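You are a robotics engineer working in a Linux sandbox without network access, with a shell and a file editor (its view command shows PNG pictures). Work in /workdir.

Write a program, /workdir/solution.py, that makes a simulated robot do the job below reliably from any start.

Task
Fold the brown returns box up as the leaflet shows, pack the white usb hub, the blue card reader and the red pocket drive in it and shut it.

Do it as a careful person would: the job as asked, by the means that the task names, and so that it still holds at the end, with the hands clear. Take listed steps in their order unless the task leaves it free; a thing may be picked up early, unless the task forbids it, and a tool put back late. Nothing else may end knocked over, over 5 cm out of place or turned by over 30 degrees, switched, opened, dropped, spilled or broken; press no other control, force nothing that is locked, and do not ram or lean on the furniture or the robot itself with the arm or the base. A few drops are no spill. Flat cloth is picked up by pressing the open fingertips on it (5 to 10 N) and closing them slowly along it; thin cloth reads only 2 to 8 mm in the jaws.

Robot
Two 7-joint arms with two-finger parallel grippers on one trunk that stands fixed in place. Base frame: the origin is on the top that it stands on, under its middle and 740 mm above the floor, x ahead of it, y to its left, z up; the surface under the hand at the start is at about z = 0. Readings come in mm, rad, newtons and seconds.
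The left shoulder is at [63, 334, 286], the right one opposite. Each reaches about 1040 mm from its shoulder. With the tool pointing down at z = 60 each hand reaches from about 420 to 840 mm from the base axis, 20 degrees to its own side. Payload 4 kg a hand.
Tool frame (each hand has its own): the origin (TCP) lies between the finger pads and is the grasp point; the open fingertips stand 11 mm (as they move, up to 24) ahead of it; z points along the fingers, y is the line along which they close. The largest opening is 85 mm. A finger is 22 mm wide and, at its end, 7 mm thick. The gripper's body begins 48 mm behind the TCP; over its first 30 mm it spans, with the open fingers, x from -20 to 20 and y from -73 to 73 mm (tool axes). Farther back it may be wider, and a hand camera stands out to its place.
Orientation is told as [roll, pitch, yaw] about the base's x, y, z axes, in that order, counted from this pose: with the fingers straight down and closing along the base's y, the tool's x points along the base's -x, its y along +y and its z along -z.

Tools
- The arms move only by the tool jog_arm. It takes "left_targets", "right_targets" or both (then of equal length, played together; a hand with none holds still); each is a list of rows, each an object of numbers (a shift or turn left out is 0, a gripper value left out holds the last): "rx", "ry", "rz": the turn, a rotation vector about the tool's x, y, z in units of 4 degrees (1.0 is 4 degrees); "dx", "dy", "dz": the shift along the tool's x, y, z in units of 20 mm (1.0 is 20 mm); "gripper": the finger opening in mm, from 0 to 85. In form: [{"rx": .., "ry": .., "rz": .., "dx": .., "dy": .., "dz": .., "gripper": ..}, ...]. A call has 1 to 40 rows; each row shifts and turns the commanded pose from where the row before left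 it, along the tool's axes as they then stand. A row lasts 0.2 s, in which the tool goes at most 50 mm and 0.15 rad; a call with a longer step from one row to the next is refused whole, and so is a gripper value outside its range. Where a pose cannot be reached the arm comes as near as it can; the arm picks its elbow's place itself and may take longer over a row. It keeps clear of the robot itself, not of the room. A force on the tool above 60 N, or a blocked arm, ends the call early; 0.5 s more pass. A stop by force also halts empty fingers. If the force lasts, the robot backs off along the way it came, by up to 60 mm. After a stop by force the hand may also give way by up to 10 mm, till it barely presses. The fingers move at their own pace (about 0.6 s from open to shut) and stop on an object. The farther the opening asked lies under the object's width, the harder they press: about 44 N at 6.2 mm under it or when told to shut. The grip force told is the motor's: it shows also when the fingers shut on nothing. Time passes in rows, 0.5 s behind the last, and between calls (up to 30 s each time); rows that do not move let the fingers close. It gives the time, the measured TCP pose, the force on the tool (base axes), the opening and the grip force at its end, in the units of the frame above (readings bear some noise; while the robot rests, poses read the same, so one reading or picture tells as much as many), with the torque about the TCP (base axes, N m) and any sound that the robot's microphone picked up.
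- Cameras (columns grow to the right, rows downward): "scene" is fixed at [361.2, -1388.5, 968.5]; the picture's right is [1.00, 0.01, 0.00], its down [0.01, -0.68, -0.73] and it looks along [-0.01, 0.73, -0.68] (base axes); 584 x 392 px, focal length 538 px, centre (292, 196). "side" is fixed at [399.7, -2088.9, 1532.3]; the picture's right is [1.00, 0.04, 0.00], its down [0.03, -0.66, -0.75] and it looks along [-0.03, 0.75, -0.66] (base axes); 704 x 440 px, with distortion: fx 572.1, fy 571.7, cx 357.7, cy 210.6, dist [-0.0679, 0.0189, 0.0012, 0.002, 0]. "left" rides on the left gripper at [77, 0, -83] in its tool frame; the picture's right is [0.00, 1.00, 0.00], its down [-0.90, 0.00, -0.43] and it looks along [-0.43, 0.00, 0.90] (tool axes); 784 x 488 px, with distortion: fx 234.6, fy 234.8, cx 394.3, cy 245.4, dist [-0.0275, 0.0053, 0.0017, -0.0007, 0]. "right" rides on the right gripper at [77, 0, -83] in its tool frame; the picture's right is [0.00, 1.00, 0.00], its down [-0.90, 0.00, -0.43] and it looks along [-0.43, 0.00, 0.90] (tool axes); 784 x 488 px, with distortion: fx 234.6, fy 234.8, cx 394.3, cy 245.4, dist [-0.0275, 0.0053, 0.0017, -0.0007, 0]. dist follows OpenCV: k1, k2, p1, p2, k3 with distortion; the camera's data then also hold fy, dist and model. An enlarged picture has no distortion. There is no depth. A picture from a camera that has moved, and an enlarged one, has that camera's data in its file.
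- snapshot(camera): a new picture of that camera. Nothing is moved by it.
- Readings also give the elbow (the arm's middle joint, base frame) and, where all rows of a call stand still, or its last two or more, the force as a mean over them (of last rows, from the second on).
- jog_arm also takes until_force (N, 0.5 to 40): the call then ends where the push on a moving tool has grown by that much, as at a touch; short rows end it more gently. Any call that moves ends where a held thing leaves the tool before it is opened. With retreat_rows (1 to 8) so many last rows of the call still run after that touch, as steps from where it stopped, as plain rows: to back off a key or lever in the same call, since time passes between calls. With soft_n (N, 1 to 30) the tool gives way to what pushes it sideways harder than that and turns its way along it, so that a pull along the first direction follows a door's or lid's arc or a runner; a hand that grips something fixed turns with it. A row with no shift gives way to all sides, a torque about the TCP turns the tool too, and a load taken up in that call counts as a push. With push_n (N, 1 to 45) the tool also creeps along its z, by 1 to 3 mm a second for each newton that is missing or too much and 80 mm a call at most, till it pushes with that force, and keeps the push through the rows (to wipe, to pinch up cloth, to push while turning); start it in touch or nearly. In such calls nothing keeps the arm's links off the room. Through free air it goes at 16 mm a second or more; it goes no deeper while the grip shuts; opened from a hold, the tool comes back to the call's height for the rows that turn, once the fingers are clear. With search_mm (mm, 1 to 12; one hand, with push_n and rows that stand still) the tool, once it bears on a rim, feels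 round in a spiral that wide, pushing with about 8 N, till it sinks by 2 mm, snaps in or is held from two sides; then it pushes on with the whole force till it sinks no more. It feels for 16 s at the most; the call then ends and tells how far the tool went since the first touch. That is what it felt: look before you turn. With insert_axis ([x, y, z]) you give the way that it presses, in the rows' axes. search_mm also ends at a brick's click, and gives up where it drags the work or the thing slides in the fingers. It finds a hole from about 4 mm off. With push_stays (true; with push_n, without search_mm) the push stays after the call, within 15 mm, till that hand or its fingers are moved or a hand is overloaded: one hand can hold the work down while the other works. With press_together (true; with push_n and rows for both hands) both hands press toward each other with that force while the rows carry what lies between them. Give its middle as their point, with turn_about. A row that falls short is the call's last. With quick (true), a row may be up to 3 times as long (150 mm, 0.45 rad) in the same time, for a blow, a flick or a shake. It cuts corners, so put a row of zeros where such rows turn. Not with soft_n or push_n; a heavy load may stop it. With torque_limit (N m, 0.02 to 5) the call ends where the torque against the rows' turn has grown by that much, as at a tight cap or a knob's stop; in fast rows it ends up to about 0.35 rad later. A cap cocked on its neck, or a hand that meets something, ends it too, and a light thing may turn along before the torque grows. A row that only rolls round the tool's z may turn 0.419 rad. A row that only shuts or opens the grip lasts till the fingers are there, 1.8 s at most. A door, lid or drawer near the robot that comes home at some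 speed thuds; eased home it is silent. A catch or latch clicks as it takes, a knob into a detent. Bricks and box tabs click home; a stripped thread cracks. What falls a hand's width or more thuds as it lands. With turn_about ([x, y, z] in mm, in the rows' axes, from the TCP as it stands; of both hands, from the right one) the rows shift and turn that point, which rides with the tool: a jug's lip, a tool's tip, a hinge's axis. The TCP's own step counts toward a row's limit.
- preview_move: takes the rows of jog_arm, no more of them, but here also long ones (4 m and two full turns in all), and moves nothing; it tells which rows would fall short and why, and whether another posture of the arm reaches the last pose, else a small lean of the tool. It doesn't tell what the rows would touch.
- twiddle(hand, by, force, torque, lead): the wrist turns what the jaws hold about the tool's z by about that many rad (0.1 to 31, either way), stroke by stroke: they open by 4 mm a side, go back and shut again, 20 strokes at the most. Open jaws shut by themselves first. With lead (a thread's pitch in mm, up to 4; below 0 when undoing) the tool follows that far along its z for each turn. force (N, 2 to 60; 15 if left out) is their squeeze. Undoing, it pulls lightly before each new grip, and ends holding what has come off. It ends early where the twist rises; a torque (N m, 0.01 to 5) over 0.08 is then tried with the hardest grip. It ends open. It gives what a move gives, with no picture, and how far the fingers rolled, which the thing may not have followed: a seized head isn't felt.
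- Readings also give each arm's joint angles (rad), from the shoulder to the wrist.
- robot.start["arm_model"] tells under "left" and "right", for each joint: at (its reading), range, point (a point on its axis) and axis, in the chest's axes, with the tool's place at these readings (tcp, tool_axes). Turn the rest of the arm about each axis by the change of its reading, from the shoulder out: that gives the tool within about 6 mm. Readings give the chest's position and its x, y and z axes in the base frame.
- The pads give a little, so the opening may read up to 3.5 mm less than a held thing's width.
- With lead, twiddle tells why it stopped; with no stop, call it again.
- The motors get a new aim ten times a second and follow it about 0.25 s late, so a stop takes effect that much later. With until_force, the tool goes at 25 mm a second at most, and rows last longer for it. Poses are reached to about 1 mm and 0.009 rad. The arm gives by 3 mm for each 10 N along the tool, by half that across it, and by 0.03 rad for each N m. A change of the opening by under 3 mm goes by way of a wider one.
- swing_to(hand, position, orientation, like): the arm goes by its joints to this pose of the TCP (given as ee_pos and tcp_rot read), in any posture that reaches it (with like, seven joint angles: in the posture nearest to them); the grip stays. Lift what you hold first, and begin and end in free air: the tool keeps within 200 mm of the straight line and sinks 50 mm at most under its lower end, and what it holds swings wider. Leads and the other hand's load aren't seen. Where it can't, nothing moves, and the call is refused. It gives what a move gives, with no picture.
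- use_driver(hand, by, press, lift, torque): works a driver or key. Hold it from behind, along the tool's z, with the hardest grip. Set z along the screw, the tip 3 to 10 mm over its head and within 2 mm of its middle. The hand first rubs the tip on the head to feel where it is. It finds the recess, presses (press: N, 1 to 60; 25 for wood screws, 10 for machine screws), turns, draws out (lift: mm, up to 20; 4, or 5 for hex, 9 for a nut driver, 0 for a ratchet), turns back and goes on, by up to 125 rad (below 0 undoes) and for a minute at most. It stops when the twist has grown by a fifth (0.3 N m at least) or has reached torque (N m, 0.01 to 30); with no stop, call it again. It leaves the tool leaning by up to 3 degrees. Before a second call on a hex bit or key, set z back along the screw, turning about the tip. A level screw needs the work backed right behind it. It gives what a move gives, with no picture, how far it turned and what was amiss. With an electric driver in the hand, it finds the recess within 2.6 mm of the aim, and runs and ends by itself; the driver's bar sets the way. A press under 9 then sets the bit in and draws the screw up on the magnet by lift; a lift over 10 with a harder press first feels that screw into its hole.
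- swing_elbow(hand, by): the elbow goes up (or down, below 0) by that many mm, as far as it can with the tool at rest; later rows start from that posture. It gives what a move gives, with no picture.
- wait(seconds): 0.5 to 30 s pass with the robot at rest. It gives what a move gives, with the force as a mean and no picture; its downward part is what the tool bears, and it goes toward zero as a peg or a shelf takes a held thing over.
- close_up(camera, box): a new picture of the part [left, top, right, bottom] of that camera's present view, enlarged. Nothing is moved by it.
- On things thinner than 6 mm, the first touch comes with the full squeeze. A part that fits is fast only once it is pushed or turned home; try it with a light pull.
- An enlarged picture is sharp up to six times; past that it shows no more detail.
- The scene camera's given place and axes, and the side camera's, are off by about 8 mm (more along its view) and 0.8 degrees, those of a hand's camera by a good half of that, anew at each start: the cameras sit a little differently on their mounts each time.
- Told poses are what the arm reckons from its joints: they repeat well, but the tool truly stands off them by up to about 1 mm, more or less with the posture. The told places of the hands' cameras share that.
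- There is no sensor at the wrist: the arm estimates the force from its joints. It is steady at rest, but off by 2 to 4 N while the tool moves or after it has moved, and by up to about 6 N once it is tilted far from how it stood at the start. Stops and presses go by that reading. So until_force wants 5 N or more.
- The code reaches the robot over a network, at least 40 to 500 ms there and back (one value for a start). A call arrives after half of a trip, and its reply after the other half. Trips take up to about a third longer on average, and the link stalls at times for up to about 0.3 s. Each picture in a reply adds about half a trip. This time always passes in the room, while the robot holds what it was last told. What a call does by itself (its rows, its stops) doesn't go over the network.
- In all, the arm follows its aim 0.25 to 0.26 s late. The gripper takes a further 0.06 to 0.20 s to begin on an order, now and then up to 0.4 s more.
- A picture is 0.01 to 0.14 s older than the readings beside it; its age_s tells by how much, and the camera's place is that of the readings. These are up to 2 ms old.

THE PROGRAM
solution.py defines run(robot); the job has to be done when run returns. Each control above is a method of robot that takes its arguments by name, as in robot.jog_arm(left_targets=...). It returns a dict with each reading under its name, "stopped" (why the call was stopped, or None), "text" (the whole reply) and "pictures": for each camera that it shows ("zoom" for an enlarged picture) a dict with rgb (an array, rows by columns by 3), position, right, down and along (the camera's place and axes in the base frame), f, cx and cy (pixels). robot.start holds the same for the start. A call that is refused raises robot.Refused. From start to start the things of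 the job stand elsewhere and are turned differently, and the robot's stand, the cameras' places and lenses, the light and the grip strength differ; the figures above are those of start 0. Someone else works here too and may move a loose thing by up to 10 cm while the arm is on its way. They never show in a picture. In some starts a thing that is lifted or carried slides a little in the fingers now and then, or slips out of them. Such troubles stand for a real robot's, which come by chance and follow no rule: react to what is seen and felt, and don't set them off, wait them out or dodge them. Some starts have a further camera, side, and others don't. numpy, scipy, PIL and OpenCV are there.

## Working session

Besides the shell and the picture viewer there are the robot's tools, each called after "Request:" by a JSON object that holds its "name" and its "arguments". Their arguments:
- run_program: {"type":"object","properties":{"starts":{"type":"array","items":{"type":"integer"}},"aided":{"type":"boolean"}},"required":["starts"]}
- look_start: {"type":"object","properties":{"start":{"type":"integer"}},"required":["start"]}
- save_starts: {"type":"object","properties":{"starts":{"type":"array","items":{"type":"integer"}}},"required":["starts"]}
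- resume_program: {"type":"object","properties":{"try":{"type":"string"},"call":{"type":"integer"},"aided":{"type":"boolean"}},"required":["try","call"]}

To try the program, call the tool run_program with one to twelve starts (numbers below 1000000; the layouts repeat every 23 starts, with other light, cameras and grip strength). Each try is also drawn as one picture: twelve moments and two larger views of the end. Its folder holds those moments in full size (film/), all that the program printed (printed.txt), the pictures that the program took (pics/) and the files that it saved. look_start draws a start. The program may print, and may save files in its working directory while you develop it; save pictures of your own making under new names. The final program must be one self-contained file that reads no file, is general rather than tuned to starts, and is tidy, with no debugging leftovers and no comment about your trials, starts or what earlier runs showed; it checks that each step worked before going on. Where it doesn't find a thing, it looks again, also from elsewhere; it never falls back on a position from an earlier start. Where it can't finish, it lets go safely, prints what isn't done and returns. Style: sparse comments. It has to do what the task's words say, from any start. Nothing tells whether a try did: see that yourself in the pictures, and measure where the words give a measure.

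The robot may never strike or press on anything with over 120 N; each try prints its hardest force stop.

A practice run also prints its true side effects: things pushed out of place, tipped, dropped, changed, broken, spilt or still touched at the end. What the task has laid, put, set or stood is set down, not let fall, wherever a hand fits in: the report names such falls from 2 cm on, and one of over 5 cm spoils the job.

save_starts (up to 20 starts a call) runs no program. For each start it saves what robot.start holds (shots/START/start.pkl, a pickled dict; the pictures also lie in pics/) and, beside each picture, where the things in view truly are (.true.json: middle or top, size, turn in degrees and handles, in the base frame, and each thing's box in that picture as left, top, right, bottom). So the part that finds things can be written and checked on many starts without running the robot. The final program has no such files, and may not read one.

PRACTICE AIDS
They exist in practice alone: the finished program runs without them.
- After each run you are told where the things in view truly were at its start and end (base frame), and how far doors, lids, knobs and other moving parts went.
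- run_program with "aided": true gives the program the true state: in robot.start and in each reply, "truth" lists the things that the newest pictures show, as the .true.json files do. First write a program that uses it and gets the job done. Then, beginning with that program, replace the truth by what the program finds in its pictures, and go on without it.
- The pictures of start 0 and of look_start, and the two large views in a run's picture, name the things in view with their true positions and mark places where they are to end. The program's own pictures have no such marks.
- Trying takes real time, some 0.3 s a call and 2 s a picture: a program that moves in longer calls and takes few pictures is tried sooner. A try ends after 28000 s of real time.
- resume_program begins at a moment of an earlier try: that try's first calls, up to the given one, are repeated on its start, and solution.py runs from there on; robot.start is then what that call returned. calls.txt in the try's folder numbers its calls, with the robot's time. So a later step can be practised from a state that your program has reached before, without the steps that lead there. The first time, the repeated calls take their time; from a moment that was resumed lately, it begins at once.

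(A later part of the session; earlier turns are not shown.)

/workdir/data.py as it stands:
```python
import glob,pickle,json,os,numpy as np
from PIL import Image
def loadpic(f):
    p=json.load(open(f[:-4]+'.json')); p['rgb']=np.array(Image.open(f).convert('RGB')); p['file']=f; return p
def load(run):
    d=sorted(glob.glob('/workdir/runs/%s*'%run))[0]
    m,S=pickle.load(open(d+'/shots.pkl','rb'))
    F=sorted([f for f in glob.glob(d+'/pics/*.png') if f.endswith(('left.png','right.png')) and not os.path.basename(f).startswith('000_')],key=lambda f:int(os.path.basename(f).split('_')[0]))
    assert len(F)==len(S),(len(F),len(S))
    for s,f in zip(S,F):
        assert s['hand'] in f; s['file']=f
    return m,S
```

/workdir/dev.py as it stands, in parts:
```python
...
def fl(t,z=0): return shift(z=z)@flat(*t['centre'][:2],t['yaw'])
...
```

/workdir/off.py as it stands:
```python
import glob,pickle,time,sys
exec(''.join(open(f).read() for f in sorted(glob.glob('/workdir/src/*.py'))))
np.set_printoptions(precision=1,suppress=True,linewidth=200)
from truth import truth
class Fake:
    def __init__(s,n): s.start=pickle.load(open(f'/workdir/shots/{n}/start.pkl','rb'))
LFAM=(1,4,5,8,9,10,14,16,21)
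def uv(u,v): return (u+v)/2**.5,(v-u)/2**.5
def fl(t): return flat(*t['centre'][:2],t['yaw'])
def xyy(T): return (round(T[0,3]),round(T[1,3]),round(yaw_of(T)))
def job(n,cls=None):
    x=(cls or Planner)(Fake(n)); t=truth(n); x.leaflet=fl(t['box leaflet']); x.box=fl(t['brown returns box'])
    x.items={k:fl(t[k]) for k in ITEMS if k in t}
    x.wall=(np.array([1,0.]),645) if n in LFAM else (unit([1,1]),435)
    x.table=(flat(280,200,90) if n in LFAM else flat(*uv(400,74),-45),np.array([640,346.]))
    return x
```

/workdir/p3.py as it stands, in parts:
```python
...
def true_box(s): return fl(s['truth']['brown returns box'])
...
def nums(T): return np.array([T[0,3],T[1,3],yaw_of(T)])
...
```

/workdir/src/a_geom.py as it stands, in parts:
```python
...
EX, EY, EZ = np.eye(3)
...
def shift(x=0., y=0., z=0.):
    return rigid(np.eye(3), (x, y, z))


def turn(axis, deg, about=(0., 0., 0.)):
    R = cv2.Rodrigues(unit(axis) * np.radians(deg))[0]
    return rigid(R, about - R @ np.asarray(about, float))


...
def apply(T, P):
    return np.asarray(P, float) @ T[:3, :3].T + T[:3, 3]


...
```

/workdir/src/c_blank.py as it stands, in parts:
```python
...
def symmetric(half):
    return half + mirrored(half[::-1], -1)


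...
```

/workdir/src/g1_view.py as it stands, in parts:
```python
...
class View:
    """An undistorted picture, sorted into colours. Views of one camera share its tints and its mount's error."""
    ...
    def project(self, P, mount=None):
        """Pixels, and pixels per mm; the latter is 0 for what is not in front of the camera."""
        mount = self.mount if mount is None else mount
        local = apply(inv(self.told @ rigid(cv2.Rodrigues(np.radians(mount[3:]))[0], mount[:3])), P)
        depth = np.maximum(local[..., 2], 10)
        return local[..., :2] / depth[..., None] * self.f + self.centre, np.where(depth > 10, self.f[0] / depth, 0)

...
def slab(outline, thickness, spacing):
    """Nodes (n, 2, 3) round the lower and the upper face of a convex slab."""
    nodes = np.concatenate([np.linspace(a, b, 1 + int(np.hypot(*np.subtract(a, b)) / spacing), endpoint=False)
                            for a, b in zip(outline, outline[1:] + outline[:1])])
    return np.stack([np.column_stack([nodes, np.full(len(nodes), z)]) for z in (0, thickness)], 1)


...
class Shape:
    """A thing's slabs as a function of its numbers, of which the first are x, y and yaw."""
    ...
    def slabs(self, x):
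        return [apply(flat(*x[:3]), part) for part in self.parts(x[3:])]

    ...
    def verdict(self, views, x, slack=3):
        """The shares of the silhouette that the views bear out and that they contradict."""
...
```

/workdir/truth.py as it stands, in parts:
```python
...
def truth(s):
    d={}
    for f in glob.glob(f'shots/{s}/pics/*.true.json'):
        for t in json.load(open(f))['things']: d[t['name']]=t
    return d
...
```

View /workdir/v/a.png

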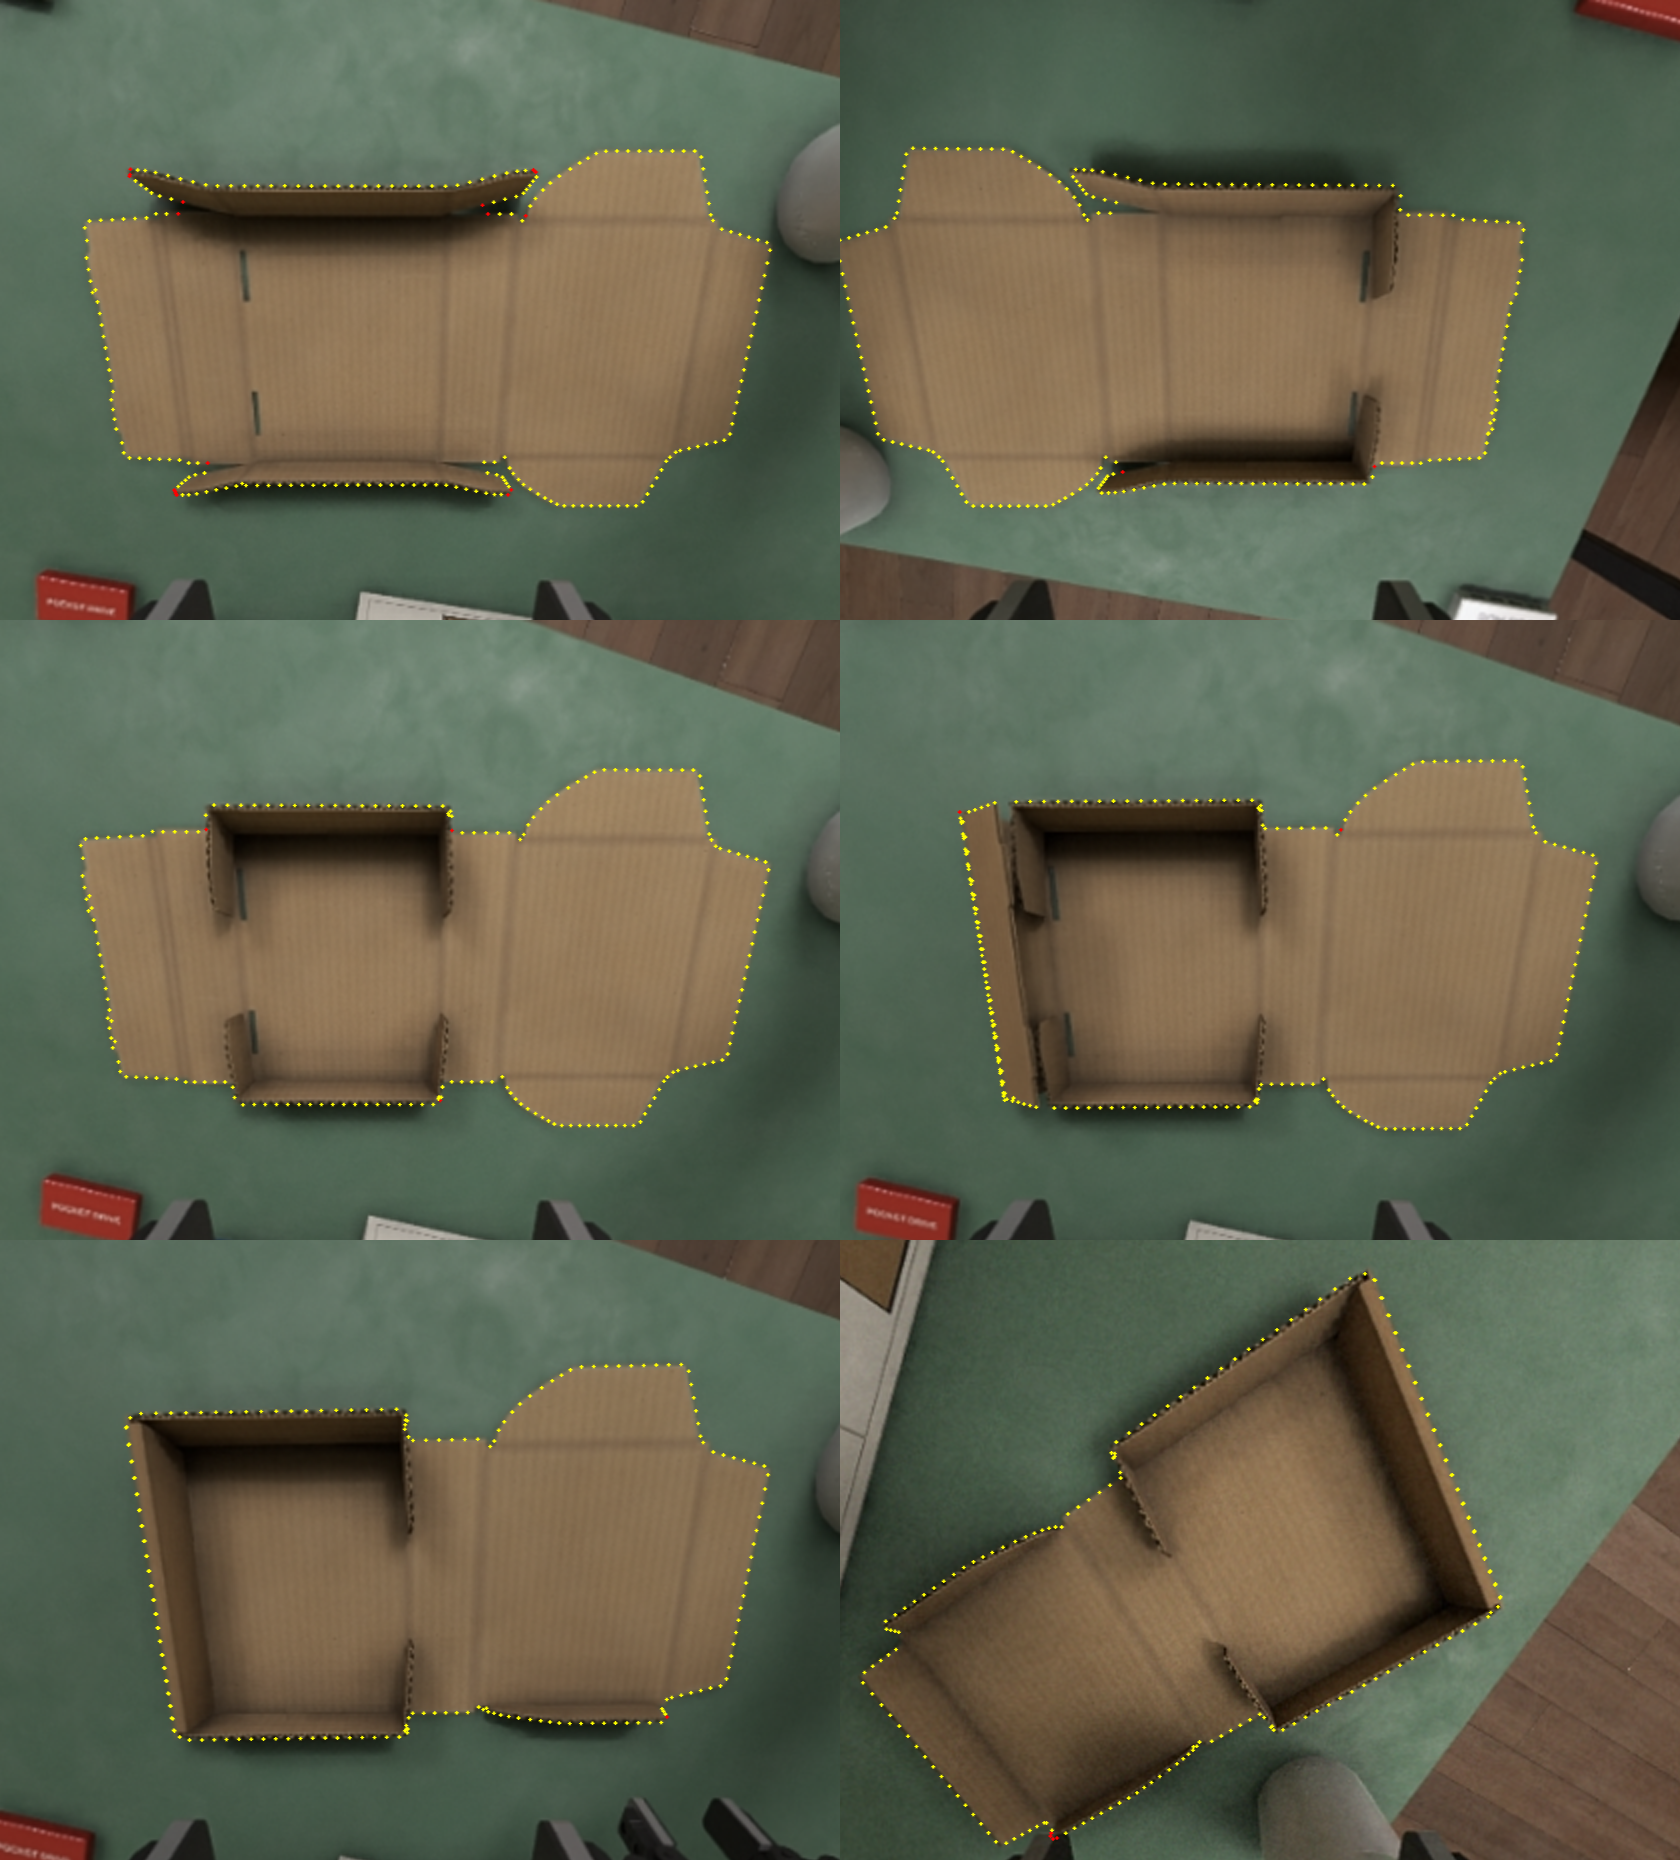

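```bash
cd /workdir && cat > p6.py <<'E'
from p3 import *
np.set_printoptions(precision=1)
def parts(p):
    top,h,back=p
    L=np.hypot(top+96.5,h)
    face=apply(shift(0,-96.5)@turn(EX,np.degrees(np.arctan2(h,top+96.5))),slab(symmetric([(210,0),(210,L)]),-2,20)) if 0 else None
    base=slab(symmetric([(210,0),(210,1.)]),1,1e9)
    n=slab(symmetric([(210,0),(210,300)]),2,20)
    f=n*(1,L/300,-1); f=apply(shift(0,-96.5)@turn(EX,np.degrees(np.arctan2(h,top+96.5))),f)
    return [f,n*(1,(back+96.5)/300,1)+(0,-96.5,0)]
LF=Shape(parts,'white','table'); ims=[]
for n in (0,3,4,8,11,14):
    st=pickle.load(open(f'shots/{n}/start.pkl','rb')); t=truth(n)
    V=[View(p,[],np.zeros(6)) for p in st['pictures'].values()]
    x0=np.append(nums(fl(t['box leaflet'])),(80,265,96)); x=LF.fit(V,x0,np.array([3,3,1,30,3,30]),(30,24,12,8)); print(n,x-x0,x[3:],LF.verdict(V,x,8))
    im=cv2.resize(st['pictures']['scene']['rgb'],None,fx=2,fy=2,interpolation=cv2.INTER_CUBIC)
    for s in LF.slabs(x):
        px=V[0].project(s[:,0])[0]; cv2.polylines(im,[((px+.5)*2).astype('i4')],True,(255,0,0),1)
    c=np.clip(px.mean(0)*2,(300,330),(868,534)).astype(int); ims.append(im[c[1]-330:c[1]+250,c[0]-300:c[0]+300])
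Image.fromarray(np.vstack([np.hstack(ims[:3]),np.hstack(ims[3:])])).save('v/a.png')
E
OMP_NUM_THREADS=1 python3 p6.py
```

```text
0 [  0.2   3.4   1.2 -54.7   0.3  11.1] [ 25.3 265.3 107.1] (np.int64(252), np.int64(43))
3 [  6.6  -5.9   0.7 -26.1  -5.9  -5.9] [ 53.9 259.1  90.1] (np.int64(185), np.int64(23))
4 [  0.9  -5.4  -0.  -26.5   0.2  -3.2] [ 53.5 265.2  92.8] (np.int64(106), np.int64(109))
8 [  3.7   0.5  -0.6 -26.2   0.1   1. ] [ 53.8 265.1  97. ] (np.int64(127), np.int64(87))
11 [-11.5  -2.1  -0.1 -23.1   5.6   1. ] [ 56.9 270.6  97. ] (np.int64(133), np.int64(108))
14 [  0.2  -1.8  -0.2 -24.3   0.2  -4. ] [ 55.7 265.2  92. ] (np.int64(199), np.int64(108))
```

View /workdir/v/a.png

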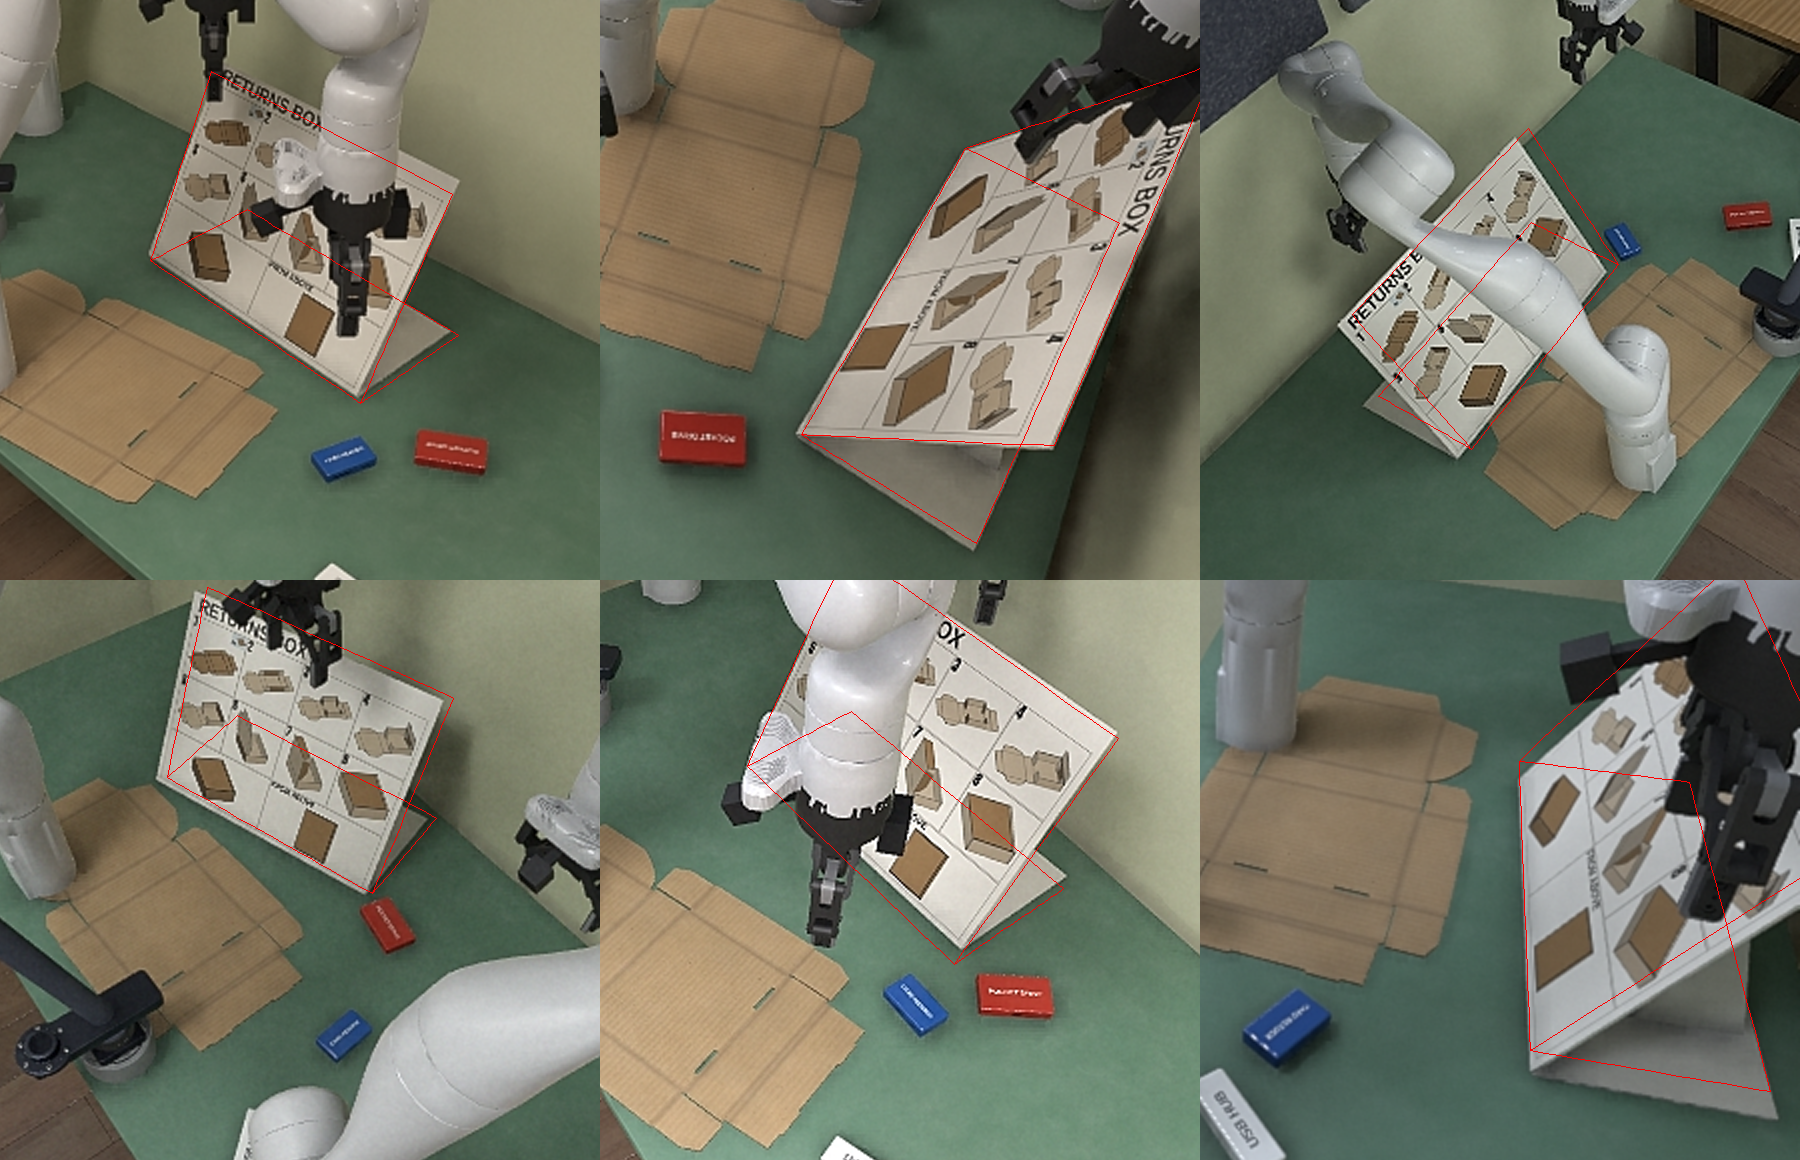

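```bash
cd /workdir && python3 - <<'E'
from p3 import *
for run in ('060_start12','056'):
    m,S=load(run); G=[s for s in S if s['why'][-2:]==['make','glance'] and s['hand']=='right']
    print([tuple(map(int,nums(true_box(b))-nums(true_box(a)))) for a,b in zip(G[::2],G[1::2])])
E
grep -n -B2 -A12 "Traceback" runs/060_start1/printed.txt | cut -c1-260 | head -70
```

```text
[(0, 0, 0), (-1, -2, 0), (0, 0, 0), (0, -1, 0), (0, 0, 0), (1, -2, 0), (1, -1, 0), (0, -2, 0), (0, 0, 0), (0, 0, 0), (0, 0, 0), (0, 0, 0), (-1, 0, 0), (0, 0, 0)]
[(0, 1, 0), (-1, 0, 0), (1, 0, 0), (1, 0, 0), (1, 0, 0), (1, -2, 0), (-1, 0, 0), (0, 0, 0), (0, -1, 0), (0, 0, 0), (0, 0, 0), (1, 0, 0)]
1-#17 t53 r50   !  right hand out of reach, approached as far as the arm can: row 13 (row 13: the arm would meet the other arm; short by 7.0 mm and 0.105 rad)
2:Traceback (most recent call last):
3-  File "solution.py", line 389, in swing
4-    reply = self.note(self.robot.swing_to(hand=hand, position=T[:3, 3].tolist(), orientation=turned.tolist(),
5-                      ~~~~~~~~~~~~~~~~~~~^^^^^^^^^^^^^^^^^^^^^^^^^^^^^^^^^^^^^^^^^^^^^^^^^^^^^^^^^^^^^^^^^^^^
6-                                          like=q.tolist()))
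7-                                          ^^^^^^^^^^^^^^^^
10-           ~~~~~~~~~~~~^^
13-Refused: it found no way there; nothing moved
14-
15-During handling of the above exception, another exception occurred:
16-
17:Traceback (most recent call last):
18-  File "<frozen runpy>", line 203, in _run_module_as_main
19-  File "<frozen runpy>", line 88, in _run_code
22-  File "solution.py", line 1453, in run
23-    def run(robot): dev_run(robot,X)
24-                    ~~~~~~~^^^^^^^^^
25-  File "solution.py", line 1445, in dev_run
26-    x.survey(); x.say('surveyed'); places=x.plan(steps); x.say('plan',*[xyy(p) for p,q in zip(places,[None]+places) if p is not q])
27-    ~~~~~~~~^^
28-  File "solution.py", line 1108, in survey
29-    if self.hover_over_box(hands=[hand], azimuths=range(middle - 30, middle + 31, 30)):
```

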